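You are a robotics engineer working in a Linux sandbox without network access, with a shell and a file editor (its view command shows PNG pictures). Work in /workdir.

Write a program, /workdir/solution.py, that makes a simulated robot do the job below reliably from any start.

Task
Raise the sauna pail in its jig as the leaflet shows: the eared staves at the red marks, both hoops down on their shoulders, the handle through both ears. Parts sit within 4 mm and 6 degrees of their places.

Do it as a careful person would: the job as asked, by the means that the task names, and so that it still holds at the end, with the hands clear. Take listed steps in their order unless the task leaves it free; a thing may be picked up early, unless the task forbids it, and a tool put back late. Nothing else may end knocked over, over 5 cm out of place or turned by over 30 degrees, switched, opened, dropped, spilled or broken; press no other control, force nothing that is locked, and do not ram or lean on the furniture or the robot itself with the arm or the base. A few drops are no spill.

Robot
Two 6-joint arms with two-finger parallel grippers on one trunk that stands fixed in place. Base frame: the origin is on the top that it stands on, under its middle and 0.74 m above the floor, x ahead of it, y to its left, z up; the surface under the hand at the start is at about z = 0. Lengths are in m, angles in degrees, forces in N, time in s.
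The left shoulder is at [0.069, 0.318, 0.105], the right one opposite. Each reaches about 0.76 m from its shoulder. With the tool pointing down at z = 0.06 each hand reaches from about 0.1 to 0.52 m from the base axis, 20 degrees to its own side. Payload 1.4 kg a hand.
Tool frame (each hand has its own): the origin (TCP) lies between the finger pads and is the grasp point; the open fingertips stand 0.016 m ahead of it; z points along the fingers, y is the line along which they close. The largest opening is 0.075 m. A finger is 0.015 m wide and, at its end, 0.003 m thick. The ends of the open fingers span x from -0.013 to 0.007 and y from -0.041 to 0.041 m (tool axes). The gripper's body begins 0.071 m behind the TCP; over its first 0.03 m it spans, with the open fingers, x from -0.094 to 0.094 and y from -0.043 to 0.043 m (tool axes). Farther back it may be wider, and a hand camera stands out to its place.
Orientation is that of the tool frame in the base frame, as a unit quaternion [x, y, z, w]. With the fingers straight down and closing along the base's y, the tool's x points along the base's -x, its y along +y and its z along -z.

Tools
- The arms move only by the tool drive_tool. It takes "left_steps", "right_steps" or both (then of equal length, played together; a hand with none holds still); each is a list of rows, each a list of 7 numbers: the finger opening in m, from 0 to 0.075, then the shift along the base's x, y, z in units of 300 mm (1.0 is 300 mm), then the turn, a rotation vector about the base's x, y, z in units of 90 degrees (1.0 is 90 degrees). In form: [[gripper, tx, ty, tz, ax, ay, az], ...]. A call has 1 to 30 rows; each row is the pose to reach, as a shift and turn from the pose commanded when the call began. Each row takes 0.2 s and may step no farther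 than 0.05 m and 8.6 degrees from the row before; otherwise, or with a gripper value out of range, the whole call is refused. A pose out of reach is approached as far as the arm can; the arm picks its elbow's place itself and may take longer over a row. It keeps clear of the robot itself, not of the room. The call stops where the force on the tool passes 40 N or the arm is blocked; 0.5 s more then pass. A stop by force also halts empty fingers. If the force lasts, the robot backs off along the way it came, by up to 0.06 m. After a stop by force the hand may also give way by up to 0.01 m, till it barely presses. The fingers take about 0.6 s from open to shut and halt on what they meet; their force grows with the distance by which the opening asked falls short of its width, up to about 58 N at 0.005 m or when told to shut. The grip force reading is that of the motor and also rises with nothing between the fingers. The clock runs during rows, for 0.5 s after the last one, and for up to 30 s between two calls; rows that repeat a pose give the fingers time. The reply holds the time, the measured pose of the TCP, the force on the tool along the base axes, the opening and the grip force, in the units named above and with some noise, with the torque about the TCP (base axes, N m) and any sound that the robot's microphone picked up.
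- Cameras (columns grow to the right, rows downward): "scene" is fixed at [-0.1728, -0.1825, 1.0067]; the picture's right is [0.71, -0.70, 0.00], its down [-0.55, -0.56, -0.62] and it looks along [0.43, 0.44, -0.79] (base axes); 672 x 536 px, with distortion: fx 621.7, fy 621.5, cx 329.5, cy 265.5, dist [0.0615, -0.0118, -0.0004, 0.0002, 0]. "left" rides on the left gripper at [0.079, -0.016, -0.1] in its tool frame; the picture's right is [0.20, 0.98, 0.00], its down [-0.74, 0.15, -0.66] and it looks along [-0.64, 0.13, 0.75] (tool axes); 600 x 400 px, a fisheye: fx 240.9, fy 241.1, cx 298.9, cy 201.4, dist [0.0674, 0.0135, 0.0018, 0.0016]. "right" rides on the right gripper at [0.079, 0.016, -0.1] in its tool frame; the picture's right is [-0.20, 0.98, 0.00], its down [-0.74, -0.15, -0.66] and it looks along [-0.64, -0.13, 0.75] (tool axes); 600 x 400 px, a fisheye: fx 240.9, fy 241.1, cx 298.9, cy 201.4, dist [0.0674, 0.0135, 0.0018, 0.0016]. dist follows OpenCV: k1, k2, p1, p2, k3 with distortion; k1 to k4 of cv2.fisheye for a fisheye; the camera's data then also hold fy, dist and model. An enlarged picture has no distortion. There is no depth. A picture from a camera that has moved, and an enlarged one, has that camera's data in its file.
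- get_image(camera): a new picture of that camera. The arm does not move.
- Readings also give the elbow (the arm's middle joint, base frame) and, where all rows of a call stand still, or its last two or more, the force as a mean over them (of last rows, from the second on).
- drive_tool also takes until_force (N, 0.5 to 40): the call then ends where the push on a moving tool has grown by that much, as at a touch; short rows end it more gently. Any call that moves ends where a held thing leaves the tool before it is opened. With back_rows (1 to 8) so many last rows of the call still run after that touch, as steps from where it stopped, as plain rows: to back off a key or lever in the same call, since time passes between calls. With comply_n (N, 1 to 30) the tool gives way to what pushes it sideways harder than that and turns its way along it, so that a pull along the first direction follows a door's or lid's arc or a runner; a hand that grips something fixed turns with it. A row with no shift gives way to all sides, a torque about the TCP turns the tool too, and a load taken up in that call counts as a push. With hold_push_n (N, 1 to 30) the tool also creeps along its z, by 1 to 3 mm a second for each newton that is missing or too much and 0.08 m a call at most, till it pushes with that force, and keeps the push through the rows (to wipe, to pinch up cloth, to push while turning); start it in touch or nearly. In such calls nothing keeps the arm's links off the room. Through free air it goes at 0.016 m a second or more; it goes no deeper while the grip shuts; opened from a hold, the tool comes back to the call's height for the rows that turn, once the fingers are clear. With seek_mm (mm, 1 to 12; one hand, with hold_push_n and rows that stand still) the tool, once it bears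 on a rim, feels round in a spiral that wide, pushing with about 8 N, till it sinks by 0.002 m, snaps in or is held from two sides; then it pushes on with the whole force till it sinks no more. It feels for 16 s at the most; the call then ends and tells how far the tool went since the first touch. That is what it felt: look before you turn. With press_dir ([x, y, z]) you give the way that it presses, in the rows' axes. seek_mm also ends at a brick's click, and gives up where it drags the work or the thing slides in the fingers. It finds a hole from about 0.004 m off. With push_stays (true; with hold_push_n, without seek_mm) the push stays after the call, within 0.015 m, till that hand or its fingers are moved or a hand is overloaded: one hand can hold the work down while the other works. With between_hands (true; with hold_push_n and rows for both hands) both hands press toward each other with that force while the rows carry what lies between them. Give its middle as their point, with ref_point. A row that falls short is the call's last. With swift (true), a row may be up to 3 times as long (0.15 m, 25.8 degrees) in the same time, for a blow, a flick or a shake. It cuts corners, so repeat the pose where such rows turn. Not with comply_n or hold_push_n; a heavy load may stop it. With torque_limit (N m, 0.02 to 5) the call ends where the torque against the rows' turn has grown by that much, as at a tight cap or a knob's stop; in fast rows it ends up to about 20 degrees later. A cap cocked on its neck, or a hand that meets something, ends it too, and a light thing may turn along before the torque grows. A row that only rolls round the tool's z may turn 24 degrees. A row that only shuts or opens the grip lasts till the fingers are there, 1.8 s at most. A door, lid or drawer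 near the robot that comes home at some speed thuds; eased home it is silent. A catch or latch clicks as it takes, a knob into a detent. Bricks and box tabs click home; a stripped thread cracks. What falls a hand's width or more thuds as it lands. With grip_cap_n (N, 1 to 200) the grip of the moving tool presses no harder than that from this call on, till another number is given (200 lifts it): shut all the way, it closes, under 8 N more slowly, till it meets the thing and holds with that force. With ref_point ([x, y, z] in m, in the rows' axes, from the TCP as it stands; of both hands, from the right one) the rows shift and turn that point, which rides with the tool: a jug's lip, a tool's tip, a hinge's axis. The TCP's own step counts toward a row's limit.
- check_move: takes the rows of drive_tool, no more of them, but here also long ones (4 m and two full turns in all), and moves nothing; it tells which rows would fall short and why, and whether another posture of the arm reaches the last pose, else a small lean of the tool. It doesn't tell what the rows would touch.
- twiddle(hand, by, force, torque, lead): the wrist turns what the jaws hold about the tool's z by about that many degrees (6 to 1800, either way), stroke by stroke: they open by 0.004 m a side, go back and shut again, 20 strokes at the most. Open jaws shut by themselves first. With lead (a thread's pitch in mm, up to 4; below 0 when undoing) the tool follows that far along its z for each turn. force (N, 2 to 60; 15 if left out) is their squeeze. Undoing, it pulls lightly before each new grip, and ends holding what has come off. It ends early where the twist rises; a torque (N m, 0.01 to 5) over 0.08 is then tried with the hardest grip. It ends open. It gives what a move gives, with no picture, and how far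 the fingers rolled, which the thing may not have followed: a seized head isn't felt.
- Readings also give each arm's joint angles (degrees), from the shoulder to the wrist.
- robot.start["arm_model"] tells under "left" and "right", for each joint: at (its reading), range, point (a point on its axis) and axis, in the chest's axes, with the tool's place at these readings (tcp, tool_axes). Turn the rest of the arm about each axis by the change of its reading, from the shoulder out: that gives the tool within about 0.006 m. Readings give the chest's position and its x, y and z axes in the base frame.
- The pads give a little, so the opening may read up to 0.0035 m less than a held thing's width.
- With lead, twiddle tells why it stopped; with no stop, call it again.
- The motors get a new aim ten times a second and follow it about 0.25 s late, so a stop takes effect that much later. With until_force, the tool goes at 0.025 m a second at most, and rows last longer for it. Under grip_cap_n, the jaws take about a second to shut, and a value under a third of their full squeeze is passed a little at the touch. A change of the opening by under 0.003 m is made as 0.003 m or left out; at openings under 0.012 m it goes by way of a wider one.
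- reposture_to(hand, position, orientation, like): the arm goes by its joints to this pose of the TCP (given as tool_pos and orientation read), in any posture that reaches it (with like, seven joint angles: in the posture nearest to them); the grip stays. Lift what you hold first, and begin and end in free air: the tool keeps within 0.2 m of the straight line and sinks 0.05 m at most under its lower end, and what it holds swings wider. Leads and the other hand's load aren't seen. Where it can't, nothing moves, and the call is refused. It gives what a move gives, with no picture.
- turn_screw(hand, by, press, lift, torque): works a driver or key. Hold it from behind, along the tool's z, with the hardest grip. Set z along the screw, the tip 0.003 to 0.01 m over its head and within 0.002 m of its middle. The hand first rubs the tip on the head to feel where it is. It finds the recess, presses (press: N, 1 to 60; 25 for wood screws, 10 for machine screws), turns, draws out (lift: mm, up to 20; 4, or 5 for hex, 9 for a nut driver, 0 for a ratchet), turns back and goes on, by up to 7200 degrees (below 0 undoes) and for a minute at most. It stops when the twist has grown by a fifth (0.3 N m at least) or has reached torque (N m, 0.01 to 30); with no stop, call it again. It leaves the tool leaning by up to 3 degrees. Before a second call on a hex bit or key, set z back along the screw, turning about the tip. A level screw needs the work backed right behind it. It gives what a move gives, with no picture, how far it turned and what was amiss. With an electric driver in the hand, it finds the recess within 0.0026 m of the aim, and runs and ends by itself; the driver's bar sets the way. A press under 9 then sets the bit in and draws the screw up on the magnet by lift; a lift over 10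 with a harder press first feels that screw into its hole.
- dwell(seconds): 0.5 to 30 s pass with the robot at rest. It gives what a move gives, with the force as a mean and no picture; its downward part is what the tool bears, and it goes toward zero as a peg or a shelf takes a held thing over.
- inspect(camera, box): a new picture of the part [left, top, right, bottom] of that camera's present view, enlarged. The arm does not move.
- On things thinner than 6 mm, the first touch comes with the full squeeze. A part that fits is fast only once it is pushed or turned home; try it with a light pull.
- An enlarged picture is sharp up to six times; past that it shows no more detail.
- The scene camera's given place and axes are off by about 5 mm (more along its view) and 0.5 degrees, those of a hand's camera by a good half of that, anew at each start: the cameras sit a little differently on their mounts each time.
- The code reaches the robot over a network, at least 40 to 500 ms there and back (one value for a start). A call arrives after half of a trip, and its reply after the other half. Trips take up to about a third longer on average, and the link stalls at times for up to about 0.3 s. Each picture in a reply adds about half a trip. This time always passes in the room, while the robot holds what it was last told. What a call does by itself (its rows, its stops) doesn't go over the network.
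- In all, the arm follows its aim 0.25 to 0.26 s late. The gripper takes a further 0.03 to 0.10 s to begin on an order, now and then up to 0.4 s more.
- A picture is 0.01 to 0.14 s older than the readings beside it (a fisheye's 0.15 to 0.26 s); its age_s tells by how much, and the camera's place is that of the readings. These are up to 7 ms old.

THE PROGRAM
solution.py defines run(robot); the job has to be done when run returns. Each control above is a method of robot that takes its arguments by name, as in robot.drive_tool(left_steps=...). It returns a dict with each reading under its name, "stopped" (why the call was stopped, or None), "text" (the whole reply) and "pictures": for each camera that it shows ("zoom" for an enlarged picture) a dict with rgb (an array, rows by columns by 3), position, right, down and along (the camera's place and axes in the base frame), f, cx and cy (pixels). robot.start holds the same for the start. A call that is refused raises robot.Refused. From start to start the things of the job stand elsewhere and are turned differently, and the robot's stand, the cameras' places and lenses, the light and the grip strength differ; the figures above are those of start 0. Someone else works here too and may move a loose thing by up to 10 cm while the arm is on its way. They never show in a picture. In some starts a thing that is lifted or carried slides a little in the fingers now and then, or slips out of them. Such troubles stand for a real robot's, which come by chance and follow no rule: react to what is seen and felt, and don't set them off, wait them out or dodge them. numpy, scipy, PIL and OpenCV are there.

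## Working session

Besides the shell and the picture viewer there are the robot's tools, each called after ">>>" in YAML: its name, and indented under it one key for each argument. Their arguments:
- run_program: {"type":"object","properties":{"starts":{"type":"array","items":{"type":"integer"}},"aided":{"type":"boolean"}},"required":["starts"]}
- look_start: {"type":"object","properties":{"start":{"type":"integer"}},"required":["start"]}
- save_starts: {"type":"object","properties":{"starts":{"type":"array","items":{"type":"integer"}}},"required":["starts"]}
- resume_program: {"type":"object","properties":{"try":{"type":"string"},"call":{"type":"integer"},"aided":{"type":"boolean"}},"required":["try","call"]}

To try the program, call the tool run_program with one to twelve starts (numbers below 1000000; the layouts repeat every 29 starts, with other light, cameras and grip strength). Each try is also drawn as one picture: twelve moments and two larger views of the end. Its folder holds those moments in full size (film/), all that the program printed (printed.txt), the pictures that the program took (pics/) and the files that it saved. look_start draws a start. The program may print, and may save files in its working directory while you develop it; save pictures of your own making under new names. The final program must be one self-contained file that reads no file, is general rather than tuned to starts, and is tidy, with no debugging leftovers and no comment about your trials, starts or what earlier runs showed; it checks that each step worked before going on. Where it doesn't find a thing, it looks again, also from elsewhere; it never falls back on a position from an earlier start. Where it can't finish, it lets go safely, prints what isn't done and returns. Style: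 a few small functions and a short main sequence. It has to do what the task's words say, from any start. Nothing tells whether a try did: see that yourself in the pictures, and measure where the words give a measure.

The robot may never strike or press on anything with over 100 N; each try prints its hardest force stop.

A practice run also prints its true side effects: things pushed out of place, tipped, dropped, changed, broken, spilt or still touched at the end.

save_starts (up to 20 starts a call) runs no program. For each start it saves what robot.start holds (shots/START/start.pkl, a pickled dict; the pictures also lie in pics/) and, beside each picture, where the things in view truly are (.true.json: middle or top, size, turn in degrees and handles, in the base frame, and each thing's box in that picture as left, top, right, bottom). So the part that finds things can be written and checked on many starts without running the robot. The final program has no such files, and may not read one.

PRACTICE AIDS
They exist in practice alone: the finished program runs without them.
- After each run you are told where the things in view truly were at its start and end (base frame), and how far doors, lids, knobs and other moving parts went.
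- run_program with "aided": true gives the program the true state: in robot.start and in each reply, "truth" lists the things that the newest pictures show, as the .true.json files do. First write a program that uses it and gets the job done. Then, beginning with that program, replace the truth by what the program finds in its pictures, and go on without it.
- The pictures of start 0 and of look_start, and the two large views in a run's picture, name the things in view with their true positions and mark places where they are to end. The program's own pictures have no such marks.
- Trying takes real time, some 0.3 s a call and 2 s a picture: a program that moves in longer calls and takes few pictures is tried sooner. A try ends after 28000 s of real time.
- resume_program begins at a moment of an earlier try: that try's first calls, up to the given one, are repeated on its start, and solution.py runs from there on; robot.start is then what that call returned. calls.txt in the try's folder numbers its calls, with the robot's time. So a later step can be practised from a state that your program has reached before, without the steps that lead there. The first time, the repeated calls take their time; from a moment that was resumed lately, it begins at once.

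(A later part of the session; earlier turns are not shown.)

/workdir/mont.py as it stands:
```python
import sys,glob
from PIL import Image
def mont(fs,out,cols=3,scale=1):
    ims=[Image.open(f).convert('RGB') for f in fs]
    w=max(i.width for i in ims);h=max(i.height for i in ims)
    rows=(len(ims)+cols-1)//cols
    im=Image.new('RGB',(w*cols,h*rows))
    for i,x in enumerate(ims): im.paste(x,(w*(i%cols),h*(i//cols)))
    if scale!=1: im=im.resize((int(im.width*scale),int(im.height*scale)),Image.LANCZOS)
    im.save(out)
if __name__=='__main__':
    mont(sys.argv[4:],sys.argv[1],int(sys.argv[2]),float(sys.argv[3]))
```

```bash
cd /workdir; cat src/c_vision.py src/d_arm.py
```

```text
# ---------------------------------------------------------------- pictures

class View:
    """A picture and its lens. Points and edges are given in the camera's frame.

    Whoever takes the picture sets world and tool: the jig's and the left tool's pose in that frame.
    """

    def __init__(self, picture):
        self.fisheye = picture.get("model") == "fisheye"
        self.bend = picture.get("dist", [0])[:4 if self.fisheye else 2]
        self.focal = np.array([picture["f"], picture.get("fy", picture["f"])])
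        self.centre = np.array([picture["cx"], picture["cy"]])
        self.stated = frame(*np.multiply(picture["position"], 1000))
        self.stated[:3, :3] = np.transpose([picture[k] for k in ("right", "down", "along")])
        self.world = self.tool = inv(self.stated)
        self.image = cv2.GaussianBlur(picture["rgb"].astype(np.float32) + 25, (0, 0), 0.7)

    def project(self, points):
        flat = points[..., :2] / np.maximum(points[..., 2:], 1)
        radius = norm(flat, axis=-1, keepdims=True) + 1e-9
        angle = np.arctan(radius) if self.fisheye else np.minimum(radius, 1.2)
        stretch = np.polyval([*self.bend[::-1], 1], angle ** 2)
        return flat / radius * angle * stretch * self.focal + self.centre

    def inside(self, pixels):
        framed = ((pixels > 4) & (pixels < np.subtract(self.image.shape[1::-1], 5))).all(-1)
        return framed & (norm(pixels - self.centre, axis=-1) < (285 if self.fisheye else np.inf))

    def outline(self, edges, pose):
        """The points, pixels and pixel normals of a part's edge samples."""
        points, along = apply(pose, edges[:, :3]), edges[:, 3:6] @ pose[:3, :3].T
        points = points + edges[:, 6:] * unit(np.cross(along, points))
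        pixels = self.project(points)
        return points, pixels, unit(self.project(points + 0.1 * along) - pixels)[:, ::-1] * (1, -1)

    def contrast(self, pixels, normals, reach):
        """The colour contrast across each edge sample, in half-pixel steps to either side."""
        steps = np.arange(-reach - 1, reach + 1.1, 0.5)[:, None, None]
        beside = np.array([-1.5, 0, 1.5])[:, None] * (normals[:, ::-1] * (1, -1))[:, None, None]
        grid = pixels[:, None, None] + steps * normals[:, None, None] + beside
        grid = grid.reshape(len(pixels), -1, 2).astype(np.float32)
        colour = cv2.remap(self.image, grid, None, cv2.INTER_LINEAR, borderMode=cv2.BORDER_REPLICATE)
        colour = colour.reshape(len(pixels), -1, 3, 3).mean(2)
        return norm((colour[:, 2:] - colour[:, :-2]) / colour.mean(1, keepdims=True), axis=2)

    def visible(self, edges, pose, scenery):
        """The edge samples that none of the scenery (pairs of part and pose) hides."""
        points, pixels, _ = self.outline(edges, pose)
        shown = self.inside(pixels) & (points[:, 2] > 10)
        for part, place in scenery:
            back = inv(place)
            shown[shown] = ~part.hides(back[:3, 3], apply(back, points[shown]))
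        return edges[shown]


def best_shift(contrast, slopes):
    """The change of parameters, of unit spread, that lays the edges on most contrast."""
    _, sizes, axes = np.linalg.svd(slopes, full_matrices=False)
    axes = axes[:6]
    slopes = slopes @ axes.T
    mean, cov = np.zeros(len(axes)), np.eye(len(axes))
    for _ in range(6):
        tries = RNG.multivariate_normal(mean, cov, 1500)
        blur = np.median(np.sqrt(np.sum(slopes @ cov * slopes, axis=1)))
        soft = gaussian_filter1d(np.minimum(contrast, 0.2), max(1, blur / 2), axis=1)
        index = np.clip(2 * tries @ slopes.T + soft.shape[1] / 2, 0, soft.shape[1] - 1).astype(int)
        score = soft[np.arange(len(soft)), index].mean(1) - 0.0003 * np.sum(tries ** 2, axis=1)
        best = tries[np.argsort(-score)[:40]]
        mean, cov = best.mean(0), 1.3 * np.cov(best.T)
    return mean @ axes


def nearest_edges(contrast, reach):
    """How far off the nearest clear edge lies from each sample, and whether there is one."""
    steps = np.arange(-reach, reach + 0.1, 0.5)
    before, here, after = contrast[:, :-2], contrast[:, 1:-1], contrast[:, 2:]
    peaks = (here > after) & (here >= before) & (here > 0.03)
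    score = peaks * np.minimum(here, 0.15) * np.exp(-(steps / reach) ** 2)
    between = 0.25 * (before - after) / np.minimum(before - 2 * here + after, -1e-9)
    return (steps + between)[np.arange(len(score)), score.argmax(1)], peaks.any(1)


def fit(view, part, place, cov, scenery, fewest=15):
    """Fit parameters, of prior covariance cov, on which the part's pose place(parameters) depends.

    Returns the parameters, their covariance and the share of the part's edges that were found.
    """
    root = np.linalg.cholesky(cov)
    eye = np.eye(len(cov))
    guess = np.zeros(len(cov))
    for scale, reach in [(1, 0), (0.5, 0), (0.25, 0), (0, 3), (0, 2), (0, 2)]:
        pose = place(root @ guess)
        edges = view.visible(part.edges, pose, scenery(pose))
        if len(edges) < fewest:
            return root @ guess, cov, 0
        edges = RNG.permutation(edges)[:400 if scale else 1000]
        _, pixels, normals = view.outline(edges, pose)
        shifted = [view.outline(edges, place(root @ (guess + 0.01 * e)))[1] for e in eye]
        slopes = 100 * np.sum((shifted - pixels) * normals, axis=2).T
        spread = scale * np.median(norm(slopes, axis=1))
        if spread > 1:
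            contrast = view.contrast(pixels, normals, min(60, int(3 * spread) + 3))
            guess += scale * best_shift(contrast, scale * slopes)
        elif reach:
            misses, found = nearest_edges(view.contrast(pixels, normals, reach), reach)
            step = 0 * guess
            for _ in range(6):
                weights = found / (1 + (4 * (misses - slopes @ step) / reach) ** 2) * 16 / np.sqrt(len(edges))
                information = eye + slopes.T * weights @ slopes
                step = np.linalg.solve(information, slopes.T * weights @ misses - guess)
            guess += step
    share = np.mean(found & (abs(misses - slopes @ step) < 0.7))
    return root @ guess, root @ inv(information) @ root.T, share


def scan(view, part, spots, turns, count=3):
    """The likeliest poses of a part that stands level at one of the spots, turned by one of the turns."""
    across, down = (cv2.Sobel(np.log(view.image), cv2.CV_32F, *d) / 8 for d in ((1, 0), (0, 1)))
    angles = np.arange(12) * np.pi / 12
    maps = np.array([norm(across * np.cos(a) + down * np.sin(a), axis=2) for a in angles])
    maps = np.clip(maps - 2 * np.roll(maps, 6, axis=0), 0, 0.08)
    maps = np.array([cv2.GaussianBlur(cv2.dilate(m, np.ones((3, 3))), (0, 0), 1) for m in maps])
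    spots = spots[view.inside(view.project(apply(view.world, spots)))]
    spots, turns = np.tile(spots, (len(turns), 1)), np.repeat(turns, len(spots))
    scores = np.zeros(len(spots))
    for i, edge in enumerate(RNG.permutation(part.edges)[:150]):
        if i % 15 == 14:
            keep = np.argsort(-scores)[:max(2000, len(scores) // 3)]
            spots, turns, scores = spots[keep], turns[keep], scores[keep]
        spin = np.exp(1j * np.radians(turns))
        point, along = (np.c_[(spin * complex(x, y)).real, (spin * complex(x, y)).imag, 0 * turns + z]
                        for x, y, z in (edge[:3], edge[3:6]))
        _, pixels, normals = view.outline(np.c_[spots + point, along, 0 * turns + edge[6]], view.world)
        seen = view.inside(pixels)
        column, row = pixels[seen].round().astype(int).T
        scores[seen] += maps[np.round(np.arctan2(*normals[seen].T[::-1]) * 12 / np.pi).astype(int) % 12, row, column]
    poses = []
    while scores.any() and len(poses) < count:
        best = scores.argmax()
        poses.append(frame(*spots[best], rz=turns[best]))
        scores[norm(spots - spots[best], axis=1) < 30] = 0
    return poses


# ---------------------------------------------------------------- the arm

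JOINTS = [0, 1, 3, 4, 5, 6]
BACKLASH = np.array([0.15, 0.03, 0, 0.05, 0.07, 0.05])
FRICTION = np.array([0.4, 0.85, 0.8, 0.6, 0.7, 0.5])      # how far an aim leads a moving joint
SAG = np.array([0, 0.5, 0, 4, 12, 4])                     # degrees per metre of the hand's lever
STRIDE = np.array([7, 8, 7, 5, 5, 3])                     # about the mm that a degree moves the hand
ROW = np.array([300, 300, 300, 90, 90, 90])


class Arm:
    """The left arm: its kinematics, its errors and a servo that works against joint friction.

    The errors are those of the base's pose, the joints' zeros, their sag and the camera's mount.
    """

    def __init__(self, robot, base):
        start, model = robot.start, robot.start["arm_model"]["left"]
        self.robot, self.base = robot, base
        self.zero, self.limits = np.array(model["at"])[JOINTS], np.array(model["range"])[JOINTS].T
        self.pivots = 1000 * (np.array(model["point"])[JOINTS] + start["chest position"])
        self.axes = unit(np.array(model["axis"])[JOINTS])
        self.tool = frame(*1000 * np.add(model["tcp"], start["chest position"]))
        self.tool[:3, :3] = np.linalg.multi_dot(np.linalg.svd(np.transpose(model["tool_axes"]))[::2])
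        self.error = np.zeros(24)
        self.cov = np.diag(np.square([15, 15, 6, 1, 1, 1, 1, 1, 1, 1.2, 2, 2,
                                      0.01, 1, 1, 3, 4, 4, 2.3, 2.3, 2.3, 0.25, 0.25, 0.25]))
        self.lead = np.array([-FRICTION, FRICTION]) + (0, 0.35, 0, 0, 0, 0)
        self.aim, self.opening = self.tool, 75
        self.motor, self.slack = self.zero, np.zeros(6)
        self.read(start)

    def chain(self, q):
        """The tool's pose and the joints' axes and pivots in the base frame, by the drawing."""
        pose, axes, pivots = np.eye(4), [], []
        for axis, pivot, angle in zip(self.axes, self.pivots, q - self.zero):
            axes.append(pose[:3, :3] @ axis)
            pivots.append(apply(pose, pivot))
            step = frame(0, 0, 0, *axis * angle)
            step[:3, 3] = pivot - step[:3, :3] @ pivot
            pose = pose @ step
        return pose @ self.tool, axes, np.array(pivots)

    def nominal(self, q):
        """The tool's pose in the base frame by the drawing, and its Jacobian."""
        pose, axes, pivots = self.chain(q)
        return pose, np.c_[np.radians(np.cross(axes, pose[:3, 3] - pivots)), axes].T

    def spine(self, q):
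        """Points along the middle of the arm, from above the shoulder to the wrist."""
        pivots = apply(frame(*self.error[:6]) @ self.base, self.chain(q)[2])
        return np.linspace(pivots[1:-1], pivots[2:], 9).transpose(1, 0, 2).reshape(-1, 3)[5:]

    def pose(self, q=None, change=0):
        """The tool's true pose, now or at the joint angles q, with the errors changed by so much."""
        q, error = self.q if q is None else q, self.error + change
        pose, slopes = self.nominal(q)
        levers = -(np.degrees(slopes[2]) + np.cross(slopes[3:].T, pose[:3, :3] @ (-35, 0, -90))[:, 2]) / 1000
        return frame(*error[:6]) @ self.base @ self.nominal(q + error[6:12] + (SAG + error[12:18]) * levers)[0]

    def mount(self, change=0):
        return MOUNT @ frame(*(self.error + change)[18:])

    def slopes(self, q):
        return np.kron(np.eye(2), self.base[:3, :3]) @ self.nominal(q)[1]

    def solve(self, goal, q=None):
        """The joint angles for a pose of the tool, or None where it is out of reach."""
        if q is None:
            local = inv(self.base) @ goal
            bearing = np.degrees(np.arctan2(*(local[:3, 3] - self.pivots[0])[1::-1]))
            roll = np.degrees(np.arctan2(-local[0, 1], local[1, 1])) - bearing
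            q = np.array([-bearing, 20, 80, 70, 90, (roll + 180) % 360 - 180])
        for _ in range(25):
            miss = offset(goal, self.pose(q))
            if norm(miss) < 0.02:
                return q if self.leeway(q) > 1 else None
            step = np.linalg.solve(self.slopes(q), miss)
            q = q + step * min(1, 20 / abs(step).max())
        return None

    def leeway(self, q):
        return min((q - self.limits[0]).min(), (self.limits[1] - q).min())

    def read(self, reply):
        """Take in the readings; the tool's position refines the rounded joint angles."""
        motor = np.array(reply["left_joint angles"])[JOINTS]
        pose, slopes = self.nominal(motor)
        miss, slopes = 1000 * np.array(reply["left_tool_pos"]) - pose[:3, 3], slopes[:3]
        motor += slopes.T @ np.linalg.solve(slopes @ slopes.T + 8 * np.eye(3), miss)
        self.slack = np.clip(self.slack + (self.motor - motor) / 0.15, -1, 1)
        self.motor, self.q = motor, motor + BACKLASH * self.slack
        self.width, self.force = 1000 * reply["left_opening"], np.array(reply["left_contact_force"])

    def drive(self, aims, **options):
        """Command these joint angles one after the other, as rows of poses."""
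        poses = [self.aim]
        for aim in aims:
            last, step = poses[-1], offset(self.nominal(aim)[0], poses[-1])
            count = int(max(norm(step[:3]) / 45, norm(step[3:]) / 8)) + 1
            poses += [moved(last, step * (i + 1) / count) for i in range(count)]
        for first in range(1, len(poses), 30):
            rows = [[self.opening / 1000, *(offset(p, self.aim) / ROW).tolist()] for p in poses[first:first + 30]]
            reply = self.robot.drive_tool(left_steps=rows, **options)
            self.aim = poses[first + len(rows) - 1]
            self.read(reply)
            if reply["stopped"]:
                self.aim = self.nominal(self.motor)[0]
                raise Trouble("the arm was stopped: " + reply["stopped"])

    def follow(self, path, learn=True):
        """Drive through joint angles; each aim leads its joint by what friction takes."""
        ways = np.clip(np.diff([self.q, *path], axis=0) / 0.03, -1, 1)
        aims = np.clip(path + self.lead.mean(0) + ways * np.ptp(self.lead, axis=0) / 2, *self.limits + [[0.3], [-0.3]])
        self.drive([*aims, aims[-1]])
        driven = np.flatnonzero(abs(ways[-1]) == 1)
        if len(path) > 1:
            self.slack[driven] = -ways[-1, driven]
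            self.q = self.motor + BACKLASH * self.slack
        if learn:
            self.lead[(ways[-1, driven] > 0).astype(int), driven] += np.clip((path[-1] - self.q)[driven], -0.5, 0.5) / 2

    def rest(self, opening=None):
        """Stand with no pull on the joints, and set the fingers' opening."""
        self.opening = self.opening if opening is None else opening
        self.drive([self.motor + self.lead.mean(0)] * (1 if opening is None else 5))

    def line(self, goal, stride=6, learn=True):
        """Move the tool along a straight line."""
        start, path = self.pose(), [self.q]
        step = offset(goal, start)
        count = int(norm(step * (1, 1, 1, 3, 3, 3)) / stride) + 1
        for i in range(count):
            path.append(self.solve(moved(start, step * (i + 1) / count), path[-1]))
            require(path[-1] is not None, "a pose is out of reach")
        self.follow(np.array(path[1:]), learn)

    def glide(self, goal, point=np.eye(4), stride=3):
        """Take a frame that rides on the tool to the goal in short steps, each from where it has got to."""
        start = self.pose() @ point
        step = offset(goal, start)
        count = int(norm(step[:3]) / stride) + 1
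        for i in range(count):
            target = moved(start, step * (i + 1) / count)
            self.line(target @ inv(point), np.inf)
            require(offset(target, self.pose() @ point)[:3] @ unit(step[:3]) < 5, "the way is blocked")

    @contextlib.contextmanager
    def way_back(self):
        """If what follows fails, take the tool back to where it stands now."""
        start = self.pose()
        try:
            yield
        except Trouble:
            self.glide(start, stride=4)
            raise

    def settle(self, goal, point=np.eye(4), weights=(1, 1, 1, 1.5, 1.5, 1.5), tolerance=0.7):
        """Bring a frame that rides on the tool to the goal, moving as few joints as will do."""
        for _ in range(14):
            def miss(q):
                return weights * offset(inv(goal) @ self.pose(q) @ point, np.eye(4))
            now = miss(self.q)
            if norm(now) < tolerance:
                break
            slopes = np.transpose([100 * (miss(self.q + 0.01 * e) - now) for e in np.eye(6)])
            options = []
            for used in list(itertools.product((0, 1), repeat=6))[1:]:
                step = -np.linalg.lstsq(slopes * used, now, rcond=None)[0]
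                options.append((np.sum((now + slopes @ step) ** 2) + np.sum((0.06 * slopes * used) ** 2), step))
            step = min(options, key=lambda option: option[0])[1]
            self.follow(np.array([np.clip(self.q + step, *(self.limits + [[1], [-1]]))]))
        return norm(miss(self.q))


def route(start, goal, free):
    """Joint angles from start to goal along which free(q) holds (RRT-connect, then shortcuts)."""
    def steps(a, b):
        return np.linspace(a, b, int(norm((b - a) * STRIDE) / 8) + 2)[1:]

    def grow(tree, target):
        nearest = np.argmin([norm((branch[-1] - target) * STRIDE) for branch in tree])
        way = list(itertools.takewhile(free, steps(tree[nearest][-1], target)))
        tree += [tree[nearest] + [q] for q in way[:0:-5][::-1]]
        return tree[nearest] + [target] if way and np.allclose(way[-1], target) else None

    trees, low, high = ([[start]], [[goal]]), np.minimum(start, goal), np.maximum(start, goal)
    for attempt in range(1500):
        side = attempt % 2
        if attempt:
            spread = np.array([10, 15, 20, 25, 15, 15]) * min(2, 0.5 + attempt / 60)
            grow(trees[side], RNG.uniform(low - spread, high + spread))
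        joined = grow(trees[1 - side], trees[side][-1][-1])
        if joined:
            path = trees[side][-1] + joined[-2::-1]
            path = path[::-1] if side else path
            break
    else:
        raise Trouble("no free way was found")
    path = np.vstack([start, *[steps(a, b) for a, b in zip(path, path[1:])]])
    for _ in range(25 if attempt else 0):
        i, j = sorted(RNG.choice(len(path), 2, replace=False))
        if all(map(free, RNG.permutation(steps(path[i], path[j])))):
            path = np.vstack([path[:i + 1], steps(path[i], path[j]), path[j + 1:]])
    return path[:0:-2][::-1]
```

```bash
cd /workdir; cat src/e_cell.py src/f_find.py
```

```text
# ---------------------------------------------------------------- the workplace

DOWN = frame(ry=180)
DRIFT = np.diag(np.square([0] * 6 + [0.06] * 6 + [0] * 12))
GIRTH = 36                                                # the radius of the arm's links
FOUND = 0.6                                               # the share of its edges by which a thing counts as seen


def looking(arm, x, y, z, lean, roll=0):
    """A tool pose at this place that leans away from the arm's base."""
    bearing = np.degrees(np.arctan2(*((x, y, z) - apply(arm.base, arm.pivots[0]))[1::-1]))
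    return frame(x, y, z, rz=bearing) @ frame(ry=-lean) @ frame(rz=roll) @ DOWN


class Cell:
    """What stands where, what the left hand holds, and the means to look and to move among it.

    The poses of the hand and of what it holds are given in the tool's frame.
    """

    def __init__(self, robot):
        self.robot, self.arm, self.hand, self.held = robot, Arm(robot, np.eye(4)), make_hand(75), None
        self.jig, self.bottom, self.handle = make_jig(), make_bottom(), make_handle()
        self.staves = [make_stave(x == SLOTS[-1][0], frame(x + 7.4, y, 6.2, rz=180)) for x, y in SLOTS]
        self.hoops = [make_hoop("broad hoop", 78.9, 22), make_hoop("narrow hoop", 75.75, 14)]
        self.parts = [self.jig, *self.staves]

    def riders(self):
        return [(part, part.pose) for part in (self.hand, self.held) if part]

    def scenery(self, part, pose, world):
        """All things with their poses in the camera's frame; the one part takes this pose."""
        things = [(p, world @ p.pose) for p in self.parts] + [(p, self.view.tool @ at) for p, at in self.riders()]
        return [(p, at) for p, at in things if p is not part] + [(part, pose)]

    def look(self, *viewpoint):
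        """Take a picture with the hand camera and calibrate the arm on the jig in it."""
        arm = self.arm
        if viewpoint:
            self.travel(looking(arm, *viewpoint), 25)
        self.view = View(self.robot.get_image(camera="left")["pictures"]["left"])
        self.view.tool, arm.cov = inv(arm.mount()), arm.cov + DRIFT
        return self.calibrate(self.jig, lambda z: inv(arm.pose(change=z) @ arm.mount(z)),
                              lambda pose: self.scenery(self.jig, pose, pose))

    def calibrate(self, part, place, scenery=lambda pose: []):
        arm = self.arm
        change, cov, share = fit(self.view, part, place, arm.cov, scenery)
        if share > FOUND:
            arm.error, arm.cov = arm.error + change, cov
        self.view.world = inv(arm.pose() @ arm.mount())
        return share > FOUND

    def measure(self, part, guess, spread, fewest=15):
        """The share of a part's edges found in the last picture, and its pose, from a guess of this spread."""
        view = self.view

        def pose(z):
            return frame(*z) @ guess if part is self.held else guess @ frame(*z)
        change, _, share = fit(view, part, lambda z: (view.tool if part is self.held else view.world) @ pose(z),
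                               np.diag(np.square(spread)), lambda at: self.scenery(part, at, view.world), fewest)
        return share, pose(change)

    def locate(self, part, spread, least=FOUND):
        share, pose = self.measure(part, part.pose, spread)
        if share > least:
            part.pose = pose
        return share > least

    def clearance(self, q, riders, limit, skip=()):
        """How near the arm and the riders (parts with their poses in the tool's frame) come to anything."""
        pose, spine = self.arm.pose(q), self.arm.spine(q)
        parts = [part for part in self.parts if part not in skip]
        for part in parts:
            limit = part.distance(apply(inv(part.pose), spine), limit + GIRTH) - GIRTH
        for rider, place in riders:
            place = pose @ place
            limit = min(limit, (rider.wire @ place[2, :3]).min() + place[2, 3])
            for part in parts:
                if limit > 0:
                    limit = gap(rider, place, part, part.pose, limit)
        return limit

    def room(self, pose, opening, skip=()):
        """How well a pose of the tool, and the way up from it, keep from things and from the joints' limits."""
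        total = 0
        for height in (0, 15, 35):
            q = self.arm.solve(raised(pose, height))
            if q is None:
                return -np.inf
            room = self.clearance(q, [(make_hand(opening), np.eye(4))], 30, skip)
            total -= 1 / max(0.01, min(room, 1.5 * self.arm.leeway(q)))
        return total

    def travel(self, goal, margin=10):
        """Take the tool to a pose by a way that keeps the margin, as far as the ends allow."""
        arm, riders = self.arm, self.riders()
        ends = [arm.q, arm.solve(goal)]
        require(ends[1] is not None, "a pose is out of reach")
        room = [self.clearance(q, riders, margin) for q in ends]

        def free(q):
            away = [max(0, norm((q - end) * STRIDE) - 40) for end in ends]
            need = min(margin, *[min(0.6 * r, r - 1) + 0.1 * d for r, d in zip(room, away)])
            return arm.leeway(q) > 0.5 and self.clearance(q, riders, need + 1) > need
        arm.follow(route(*ends, free))

    def set_fingers(self, opening):
        self.arm.rest(opening)
        self.hand = make_hand(round(self.arm.width, 1))


# ---------------------------------------------------------------- finding things

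LEFT_VIEWS = [(0, 270, 250, 28, 10), (60, 250, 250, 28, -40), (-100, 250, 250, 28, 20)]
RIGHT_VIEWS = [(-30, -270, 250, 28, -20), (40, -270, 250, 28, 20), (-80, -230, 250, 28, -40)]


def grid(middle, reach, spacing=4):
    steps = np.arange(-reach, reach, spacing)
    return np.array([(x, y, 0) for x in steps for y in steps], float) + middle


def search(cell, part, spots, turns, spread=ON_TABLE):
    """The best fit of a level part in the last picture: the share of its edges found, and its pose."""
    fits = [cell.measure(part, guess, spread, len(part.edges) / 5) for guess in scan(cell.view, part, spots, turns)]
    return max(fits, key=lambda entry: entry[0], default=(0, part.pose))


def find_station(cell):
    """Find the jig and the leaflet in the scene picture; if the arm is in the way, raise and swing it."""
    arm, leaflet, parts = cell.arm, make_leaflet(), cell.parts
    for swing in (0, -35, 70, 0):
        cell.view, cell.parts = View(cell.robot.get_image(camera="scene")["pictures"]["scene"]), []
        cell.view.tool = cell.view.world @ arm.pose()
        share, pose = search(cell, cell.jig, grid(arm.pivots[0] * (1, 1, 0) + (350, 0, 0), 350, 5), range(-8, 9, 4))
        leaflet_share, leaflet.pose = search(cell, leaflet, grid(pose[:3, 3] + (400, 0, 0), 280, 5), range(-12, 13, 3))
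        cell.parts = parts
        if min(share, leaflet_share) > 0.48:
            break
        arm.line(looking(arm, *arm.pose()[:2, 3], 250, 25))
        arm.follow(np.linspace(arm.q, arm.q + (swing, 0, 0, 0, 0, 0), 20))
    else:
        raise Trouble("the jig and its leaflet were not found")
    arm.base, leaflet.pose = inv(pose), inv(pose) @ leaflet.pose
    cell.parts += [leaflet, Part("shoulder", [box(-65, 65, -65, 65, -60, 130)], pose=arm.base @ frame(*arm.pivots[0]))]


def calibrate_arm(cell):
    """Look at the jig and at the fingers in several postures, then round the table."""
    seen = 0
    for viewpoint in ((), (-70, 0, 250, 25, 0), (-30, -40, 250, 25, -80), (-30, 40, 250, 25, 80)):
        seen += cell.look(*viewpoint)
        cell.calibrate(cell.hand, lambda z: inv(cell.arm.mount(z)))
    require(seen > 1, "the hand camera does not find the jig")
    for viewpoint in (RIGHT_VIEWS[0], LEFT_VIEWS[0]):
        cell.look(*viewpoint)
        for piece in (cell.bottom, *cell.hoops, cell.handle):
            if piece not in cell.parts:
                spot(cell, piece)


def spot(cell, piece):
    """Search the last picture for a loose piece, and note it if it is there."""
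    spots = grid(CRADLE, 60, 3) if piece is cell.handle else grid((0, 0, 0), 550)
    share, pose = search(cell, piece, spots, piece.turns, piece.spread)
    if share > FOUND:
        piece.pose = pose
        cell.parts.append(piece)


def find(cell, piece):
    """Look for a piece from one place after another, first on the side where it last was."""
    sides = (LEFT_VIEWS, RIGHT_VIEWS) if piece.pose[1, 3] > 0 else (RIGHT_VIEWS, LEFT_VIEWS)
    for viewpoint in itertools.chain(*zip(*sides)):
        if piece not in cell.parts:
            cell.look(*viewpoint)
            spot(cell, piece)
    require(piece in cell.parts, f"the {piece.name} was not found")


def confirm(cell, piece, spread, least=0.5):
    """Look at a piece again; if it is not there, forget its place."""
    cell.look()
    if not cell.locate(piece, spread, least):
        cell.parts.remove(piece)
        raise Trouble(f"the {piece.name} is not where it was")
```

```bash
cd /workdir; cat src/g_job.py src/z_dev.py
```

```text
# ---------------------------------------------------------------- handling

HELD = (0.4, 0.7, 0.4, 1.2, 0.15, 1.5)     # how a piece may shift and turn in the tool's frame
SLID = (3, 0.7, 3, 1.2, 3, 1.5)


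def pick(cell, piece, grasp, back, lift):
    """Grasp a piece, given the tool's pose in the piece's frame, and lift it."""
    arm = cell.arm
    cell.set_fingers(piece.width + 16)
    cell.travel(raised(piece.pose, back) @ grasp)
    confirm(cell, piece, piece.spread)
    arm.line(raised(piece.pose, back) @ grasp)
    with arm.way_back():
        arm.line(piece.pose @ grasp)
        arm.settle(piece.pose @ grasp, tolerance=1.2)
        confirm(cell, piece, piece.spread, 0.4)
        require(near(arm.pose(), piece.pose @ grasp, 4, 6), f"the fingers are not round the {piece.name}")
        cell.set_fingers(0)
        if abs(arm.width - piece.width) > 4:
            cell.set_fingers(piece.width + 16)
            raise Trouble(f"the {piece.name} is not in the fingers")
    cell.look()
    cell.parts.remove(piece)
    cell.held, cell.source, cell.width = piece, piece.pose, arm.width
    cell.grip = piece.pose = inv(arm.pose()) @ piece.pose
    arm.line(raised(arm.pose(), lift))
    carried(cell)


def holding(cell):
    """Whether a piece is still between the fingers."""
    if cell.held and cell.arm.width < cell.width / 2:
        cell.held.pose, cell.held = cell.source, None
    return cell.held is not None


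def carried(cell):
    """Look at the held piece again, which may have slid in the fingers; its pose in the jig's frame."""
    piece = cell.held
    require(holding(cell), f"the {piece.name} slipped out of the fingers")
    cell.look()
    (share, steady), (slid_share, slid) = (cell.measure(piece, cell.grip, spread) for spread in (HELD, SLID))
    if slid_share > max(FOUND, share) + 0.1:
        cell.grip = piece.pose = slid
    elif share > FOUND + 0.1:
        piece.pose = steady
    return cell.arm.pose() @ piece.pose


def let_go(cell, opening, way):
    """Open the fingers and draw them back by this shift."""
    piece, arm = cell.held, cell.arm
    piece.pose, cell.held = arm.pose() @ piece.pose, None
    cell.parts.append(piece)
    cell.set_fingers(opening)
    arm.line(frame(*way) @ arm.pose())


# ---------------------------------------------------------------- the job

# For each stave: its slot, its place round the jig, and the grasp (side, tilt, shift, height).
STAVES = [(4, 90, -1, 38, 4, 145), (9, 270, 1, 45, 8, 145),
          (0, 126, -1, 40, -7, 122), (6, 234, 1, 42, -9, 123), (5, 198, -1, -5, 0, 113), (2, 162, -1, 25, -5, 123),
          (1, 54, -1, 0, -8, 119), (3, 18, -1, 15, 0, 113), (7, 306, 1, 0, 0, 119), (8, 342, 1, 25, -5, 123)]
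PAIL_VIEW, HANDLE_VIEW = (-20, -160, 220, 40, 60), (-100, -10, 260, 40, -20)
TIP = frame(y=180)


def place_bottom(cell):
    arm, bottom = cell.arm, cell.bottom
    if not holding(cell):
        find(cell, bottom)
        tools = [looking(arm, *bottom.pose[:3, 3] + (0, 0, 38), lean, roll) for lean in (20, 30, 10, 40) for roll in (0, -25, 25)]
        pick(cell, bottom, inv(bottom.pose) @ max(tools, key=lambda tool: cell.room(tool, 38, [bottom])), 45, 40)
    carried(cell)
    seat = max((frame(z=PLATFORM, rz=turn) for turn in range(0, 360, 36)), key=lambda s: (s @ inv(bottom.pose))[0, 2])
    cell.travel(raised(seat, 25) @ inv(bottom.pose))
    with arm.way_back():
        for height in (6, 1):
            carried(cell)
            arm.line(raised(seat, height) @ inv(bottom.pose))
            arm.settle(raised(seat, height), bottom.pose, (1, 1, 0.6, 0.7, 0.7, 0.8), 0.45)
        require(near(carried(cell), seat, 3, 2), "the bottom does not go down")
    let_go(cell, 36, (0, 0, 45))
    confirm(cell, bottom, ON_TABLE)
    require(near(bottom.pose, seat, 1.3, 1.3), "the bottom is off its seat")


def place_stave(cell, slot, angle, side, tilt, shift, height):
    arm, stave, eared = cell.arm, cell.staves[slot], height > STAVE_TOP
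    seat = frame(rz=angle) @ frame(INSIDE + 0.2, 0, FLOOR)
    if not holding(cell):
        require(stave in cell.parts, f"the {stave.name} is lost")
        pick(cell, stave, frame(3.8, shift * side, height, rz=90 * side) @ DOWN @ frame(ry=-tilt), 25 if eared else 15, 27)
    cell.travel(seat @ frame(12, 0, 25, ry=3 if 90 < angle < 270 else 0) @ inv(stave.pose))
    for out, up in ((5, 22), (1.2, 20)):
        carried(cell)
        arm.settle(seat @ frame(out, 0, up), stave.pose, (1, 1, 0.5, 1.2, 1.2, 1), 0.7)
    require(near(carried(cell), seat @ frame(1.2, 0, 20), 2.5, 2.5), f"the {stave.name} is not over its place")
    with arm.way_back():
        arm.line(raised(seat, -1) @ inv(stave.pose), 2, False)
        require(near(carried(cell), seat, 3.5, 3), f"the {stave.name} does not go down")
    let_go(cell, 20, (0, 0, 30 if eared else 22))
    confirm(cell, stave, (1, 1, 1, 1, 1, 2), 0.4)
    require(near(stave.pose, seat, 3, 4), f"the {stave.name} is off its seat")


def place_hoop(cell, which, shoulder, release):
    arm, hoop, seat = cell.arm, cell.hoops[which], frame(z=shoulder, rz=145)
    if not holding(cell):
        find(cell, hoop)
        pinch = frame(hoop.inner + 0.9, 6, hoop.height + 8, rz=-90) @ DOWN @ frame(ry=-38)
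        poses = [frame(*hoop.pose[:3, 3], rz=turn) for turn in range(0, 360, 15)]
        hoop.pose = max(poses, key=lambda pose: cell.room(pose @ pinch, 18, [hoop]))
        pick(cell, hoop, pinch, 20, 30)
    cell.travel(raised(seat, 222 - shoulder) @ inv(hoop.pose), 12)
    with arm.way_back():
        for z in (208, 180, 143, release):
            carried(cell)
            arm.glide(raised(seat, z - shoulder), hoop.pose)
            if z in (208, 143):
                arm.settle(raised(seat, z - shoulder), hoop.pose, (1, 1, 0.4, 1, 1, 0.1), 0.5)
    let_go(cell, 6, (0, 0, 35))
    cell.look(*PAIL_VIEW)
    hoop.pose = seat
    require(cell.locate(hoop, (1, 1, 2, 1.5, 1.5, 0.01)) and near(hoop.pose, seat, 3, 3), f"the {hoop.name} is not down")


@contextlib.contextmanager
def onlooker(cell):
    """Bring the right hand's camera level with the ears for a while; gives its picture."""
    start, base = cell.robot.start, cell.arm.base
    home = frame(*np.multiply(start["right_tool_pos"], 1000))
    home[:3, :3] = Rotation.from_quat(start["right_orientation"]).as_matrix()
    step = offset(inv(base) @ frame(185, -370, 205, rz=72) @ frame(ry=-55) @ frame(rz=10) @ DOWN, home) / ROW

    def move(way):
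        rows = [[0.075, *(way * step * min(1, i / 22)).tolist()] for i in range(1, 26)]
        require(not cell.robot.drive_tool(right_steps=rows)["stopped"], "the right arm was stopped")
    move(1)
    try:
        view = View(cell.robot.get_image(camera="right")["pictures"]["right"])
        require(align(cell, view, view.world @ inv(base), cell.jig, (10, 10, 10, 3, 3, 3)), "the right camera does not find the jig")
        yield view
    finally:
        move(-1)


def align(cell, view, world, part, spread):
    """Correct the pose of a camera other than the left hand's on a part that it shows."""
    cell.view, view.tool = view, world @ cell.arm.pose()
    change, _, share = fit(view, part, lambda z: frame(*z) @ world @ part.pose, np.diag(np.square(spread)),
                           lambda pose: cell.scenery(part, pose, pose @ inv(part.pose)))
    view.world = frame(*change) @ world
    view.tool = view.world @ cell.arm.pose()
    return share > 0.5


def aim_handle(cell, wide, ear, goal):
    """Bring the handle's tip to a goal before an ear's hole, as an enlarged picture shows the two."""
    for _ in range(4):
        carried(cell)
        u, v = wide.project(apply(wide.world @ ear.pose, np.array([3.5, 0, HOLE - 10]))).astype(int).tolist()
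        close = View(cell.robot.inspect(camera="right", box=[u - 45, v - 45, u + 45, v + 45])["pictures"]["zoom"])
        if align(cell, close, close.world @ wide.stated @ wide.world, ear, (0.1, 0.1, 0.1, 0.5, 0.5, 0.3)):
            cell.locate(cell.held, (0.3, 0.7, 0.7, 0.01, 0.6, 0.4), 0.5)
        if near(cell.arm.pose() @ cell.held.pose @ TIP, goal, 1.2, 2):
            break
        cell.arm.settle(goal, cell.held.pose @ TIP, (1, 0.7, 1, 2, 0.3, 2), 0.6)


def place_handle(cell):
    arm, handle, ears = cell.arm, cell.handle, (cell.staves[9], cell.staves[4])
    if not holding(cell):
        cell.look(*PAIL_VIEW)
        for ear in ears:
            cell.locate(ear, (0.5, 1, 0.3, 0.5, 0.2, 1))
        find(cell, handle)
        pick(cell, handle, frame(y=7, ry=-30) @ frame(z=4, rz=-90) @ DOWN, 30, 40)
    first, second = (apply(ear.pose, np.array([3.5, 0, HOLE])) for ear in ears)
    axis = frame(*(first + second) / 2, *np.degrees(np.cross((0, 1, 0), unit(second - first))))
    cell.travel(axis @ frame(y=-90) @ inv(handle.pose @ TIP), 12)
    with onlooker(cell) as wide, arm.way_back():
        for ear, before, beyond in zip(ears, (-78, 61), (52, 90)):
            aim_handle(cell, wide, ear, axis @ frame(y=before))
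            arm.glide(axis @ frame(y=beyond), handle.pose @ TIP)
        carried(cell)
        arm.settle(axis @ frame(y=-90), handle.pose, (0.5, 1, 0.5, 1, 0.1, 1), 1)
    let_go(cell, 26, (0, -25, 0))
    cell.look(*HANDLE_VIEW)
    seat = axis @ frame(y=-90)
    require(cell.locate(handle, (1, 3, 1, 0.5, 0.01, 0.5)) and near(handle.pose, seat, 3.5, 3), "the handle is not in its place")


STEPS = [("finding the jig", find_station), ("looking round", calibrate_arm), ("the bottom", place_bottom),
         *[(f"the stave at {plan[1]} degrees", place_stave, *plan) for plan in STAVES],
         ("the broad hoop", place_hoop, 0, 44, 96), ("the narrow hoop", place_hoop, 1, 104, 130.5),
         ("the handle", place_handle)]


def persist(cell, step, *arguments):
    """Do a step, trying again after trouble; whether it was done."""
    for _ in range(4):
        try:
            step(cell, *arguments)
            return True
        except (Trouble, cell.robot.Refused) as trouble:
            print("Trouble:", trouble)
            cell.arm.read(cell.robot.dwell(seconds=1))
    return False


def run(robot):
    cell = Cell(robot)
    for done, (_, *step) in enumerate(STEPS):
        if not persist(cell, *step):
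            print("Not done:", ", ".join(name for name, *_ in STEPS[done:]))
            return
    print("The pail is raised.")

# ================================================================ development harness
import os, pickle, time, traceback, json
np.set_printoptions(precision=2, suppress=True, linewidth=220)
CFG = json.load(open('/workdir/cfg.json'))
class Rec:
    def __init__(s, robot, n=0): s.r, s.start, s.Refused, s.n, s.truth, s.t = robot, robot.start, robot.Refused, n, None, 0
    def __getattr__(s, name):
        f = getattr(s.r, name)
        def g(**k):
            o = f(**k); s.n += 1
            if o.get('truth'): s.truth = o['truth']
            if 'reach' in o['text'] or o.get('stopped') or 'hear' in o['text'] or 'sound' in o['text']:
                log('   !!', s.n, o.get('stopped'), [l for l in o['text'].split('\n') if 'reach' in l or 'hear' in l or 'sound' in l], both=True)
            return o
        return g
def log(*a, both=False):
    with open('log.txt', 'a') as f: print(*a, file=f)
    if both: print(*a)
_near = near
def near(pose, goal, d, a):
    r = _near(pose, goal, d, a); log('   near', r, offset(inv(goal) @ pose, np.eye(4)), d, a); return r
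_require = require
def require(c, text):
    if not c: log(f'   TROUBLE at call {REC.n}:', text, both=True)
    _require(c, text)
_carried = carried
def carried(cell):
    g = cell.grip; r = _carried(cell)
    if g is not cell.grip: log(f'   SLID at call {REC.n}', cell.held.name, offset(cell.grip @ inv(g), np.eye(4)), both=True)
    return r
_set = Cell.set_fingers
def set_fingers(s, o):
    _set(s, o)
    if o == 0: log('   width', s.arm.width)
Cell.set_fingers = set_fingers
REC = None; COUNT = [0]
_view_init = View.__init__
def view_init(s, p):
    _view_init(s, p); s.rgb = p['rgb']; s.n = REC.n; s.ov = None
View.__init__ = view_init
_fit = fit
def fit(view, part, place, cov, scenery, *a):
    r = _fit(view, part, place, cov, scenery, *a)
    pose = place(r[0]); e = view.visible(part.edges, pose, scenery(pose))
    if CFG.get('verbose', 1) and (part.name != 'jig' or len(e)): log(f'   [{view.n}] {part.name} {r[2]:.2f} n{len(e)}', r[0] if len(r[0]) < 7 else offset(inv(pose), inv(place(0 * r[0]))))
    if CFG.get('overlay', 1):
        if view.ov is None: view.ov = cv2.resize(view.rgb[:, :, ::-1], None, fx=2, fy=2, interpolation=cv2.INTER_CUBIC)
        if len(e):
            for p in view.outline(e, pose)[1]:
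                cv2.circle(view.ov, tuple(np.round((p * 2 + .5) * 16).astype(int)), 11, (0, 0, 255) if r[2] < FOUND else (255, 255, 0) if part.name == 'jig' else (0, 255, 0), -1, cv2.LINE_AA, 4)
        os.makedirs('ov', exist_ok=True); cv2.imwrite(f'ov/{view.n:04d}.jpg', view.ov)
    if CFG.get('keep'):
        os.makedirs('fits', exist_ok=True); COUNT[0] += 1
        pickle.dump(dict(n=view.n, name=part.name, pose=pose, prior=place(0 * r[0]), share=r[2], scenery=[(p.name, m) for p, m in scenery(pose)], width=REC.cell.arm.width), open(f'fits/{COUNT[0]:04d}.pkl', 'wb'))
        if not os.path.exists(f'fits/v{view.n:04d}.png'): cv2.imwrite(f'fits/v{view.n:04d}.png', view.rgb[:, :, ::-1])
    return r
_settle = Arm.settle
def settle(s, *a, **k):
    n = REC.n; r = _settle(s, *a, **k)
    if CFG.get('verbose', 1): log(f'   settle {r:.2f} in {REC.n - n}')
    return r
Arm.settle = settle
SERVO = []
_follow = Arm.follow
def follow(s, path, *a, **k):
    q0, m0, lead = s.q.copy(), s.motor.copy(), s.lead.copy(); drive = s.drive; got = []
    s.drive = lambda aims, **o: (got.append(np.array(aims)), drive(aims, **o))
    try: _follow(s, path, *a, **k)
    finally: del s.drive
    SERVO.append(dict(n=REC.n, q0=q0, m0=m0, lead=lead, path=path, aims=got[0], q=s.q.copy(), m=s.motor.copy(), force=s.force, held=REC.cell.held and REC.cell.held.name))
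Arm.follow = follow
_route = route
def route(a, b, free):
    t = time.time(); r = _route(a, b, free)
    if CFG.get('verbose', 1): log(f'   route {len(r)} rows {time.time() - t:.1f}s')
    return r
def zoom(cell, name, point, size=100):
    v = cell.view; C = inv(v.world); u = v.project(apply(inv(C), np.array([point], float)))[0]
    u = np.clip(u, size / 2, (600 - size / 2, 400 - size / 2))
    p = cell.robot.inspect(camera='left', box=[int(u[0] - size / 2), int(u[1] - size / 2), int(u[0] + size / 2), int(u[1] + size / 2)])['pictures']['zoom']
    z = View(p); rel = inv(v.stated) @ z.stated; rel[:3, 3] = 0
    os.makedirs('zoom', exist_ok=True); cv2.imwrite(f'zoom/{name}.png', p['rgb'][:, :, ::-1])
    pickle.dump((p, C @ rel, cell.arm.pose(), {q.name + str(i): q.pose for i, q in enumerate(cell.parts)}, cell.held and cell.held.pose), open(f'zoom/{name}.pkl', 'wb'))
if CFG.get('extra'): exec(open(CFG['extra']).read())
def dump(cell):
    parts = {id(p): p for p in [*cell.parts, *cell.staves, cell.hand]}
    d = dict(cell.__dict__); d.pop('robot'); d.pop('view', None); a = dict(cell.arm.__dict__); a.pop('robot'); d['arm'] = a
    enc = lambda v: ('P', id(v)) if isinstance(v, Part) else [enc(x) for x in v] if isinstance(v, list) else v
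    for v in [*d.values(), *cell.hoops]:
        if isinstance(v, Part): parts[id(v)] = v
    return {k: enc(v) for k, v in d.items()}, {k: dict(p.__dict__) for k, p in parts.items()}
def restore(d, parts, robot):
    P = {}
    for k, v in parts.items(): P[k] = Part.__new__(Part); P[k].__dict__.update(v)
    dec = lambda v: P[v[1]] if isinstance(v, tuple) and v[0] == 'P' else [dec(x) for x in v] if isinstance(v, list) else v
    cell = Cell.__new__(Cell); cell.__dict__.update({k: dec(v) for k, v in d.items()}); cell.robot = robot
    a = Arm.__new__(Arm); a.__dict__.update(d['arm']); a.robot = robot; cell.arm = a
    return cell
def run(robot):
    global REC
    REC = Rec(robot); first = 0
    if CFG.get('resume'):
        first, REC.n, d, parts = pickle.load(open(CFG['resume'], 'rb')); cell = restore(d, parts, REC)
    else: cell = Cell(REC)
    REC.cell = cell; t0 = time.time(); marks = []
    try:
        for k, (name, *step) in enumerate(STEPS[:CFG.get('stop', 99)]):
            if k < first: continue
            pickle.dump((k, REC.n, *dump(cell)), open(f'ck{k:02d}.pkl', 'wb'))
            log(f'== {k} {name}: call {REC.n}, {time.time() - t0:.0f}s'); marks.append(f'{k}:{REC.n}')
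            if not persist(cell, *step): log('NOT DONE', name, both=True); break
        pickle.dump((k + 1, REC.n, *dump(cell)), open(f'ck{k + 1:02d}.pkl', 'wb')); log(f'== end: call {REC.n}, {time.time() - t0:.0f}s cpu {time.process_time():.0f}', *marks, both=True)
    except Exception:
        log('call', REC.n, traceback.format_exc()[-900:], both=True)
    pickle.dump(SERVO, open('servo.pkl', 'wb'))
```

View /workdir/start0/pics/000_scene.png

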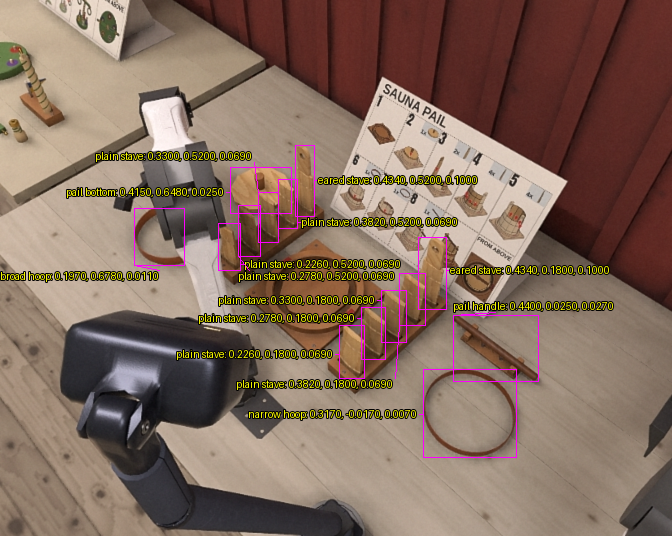

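```bash
cd /workdir; ls runs | tail -20; ls runs/024_start12; ls shots; cat t_ck.py; cat ov.sh; cat runs/024_start12/printed.txt | tail -40
```

```text
007_start2
008_start10
009_start10
010_start10
011_start10
012_start10
013_start10
014_start10
015_start10
016_start10
017_start10
018_start10
019_start10
020_start10
021_start10
022_start10
023_start10
024_start12
024_start22
024_start28
calls.txt
ck00.pkl
ck01.pkl
ck02.pkl
ck03.pkl
ck04.pkl
ck05.pkl
ck06.pkl
ck07.pkl
ck08.pkl
ck09.pkl
ck10.pkl
ck11.pkl
ck12.pkl
ck13.pkl
ck14.pkl
film
film.png
log.txt
ov
pics
printed.txt
servo.pkl
solution.py
0
10
11
12
14
15
16
18
2
20
21
22
23
24
25
26
28
3
30
33
42
5
6
7
8
9
import sys,pickle
import solution as S
from solution import *
def load(p):
    k,n,d,parts=pickle.load(open(p,'rb'));return restore(d,parts,None)

import types
S.REC=types.SimpleNamespace(n=0); S.CFG.update(keep=0,overlay=0)
#!/bin/bash
# usage: ov.sh run cols scale n1 n2 ...
r=$(ls -d /workdir/runs/$1*|head -1); c=$2; s=$3; shift 3; f=""
for n in "$@"; do f="$f $r/ov/$(printf %04d $((10#$n))).jpg"; done
python3 /workdir/mont.py /workdir/v/a.png $c $s $f
   SLID at call 37 bottom [-3.97 -2.02 -5.89 -5.32 -1.03  3.15]
   SLID at call 64 bottom [-1.09 -0.03 -3.12 -0.68 -0.63  1.35]
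   TROUBLE at call 461: the broad hoop is not down
Trouble: the broad hoop is not down
   TROUBLE at call 483: the fingers are not round the broad hoop
   TROUBLE at call 486: the way is blocked
Trouble: the way is blocked
   !! 505 stopped in row 2 (left hand): the force on the tool passed its limit at 40 N (the readings are from after the stop); the commanded pose is now the measured one []
Trouble: the arm was stopped: stopped in row 2 (left hand): the force on the tool passed its limit at 40 N (the readings are from after the stop); the commanded pose is now the measured one
   !! 513 stopped in row 6 (left hand): the force on the tool passed its limit at 42 N (the readings are from after the stop); the commanded pose is now the measured one []
Trouble: the arm was stopped: stopped in row 6 (left hand): the force on the tool passed its limit at 42 N (the readings are from after the stop); the commanded pose is now the measured one
NOT DONE the broad hoop
== end: call 517, 2009s cpu 106 0:0 1:1 2:16 3:67 4:103 5:139 6:170 7:195 8:228 9:256 10:289 11:315 12:339 13:379
```

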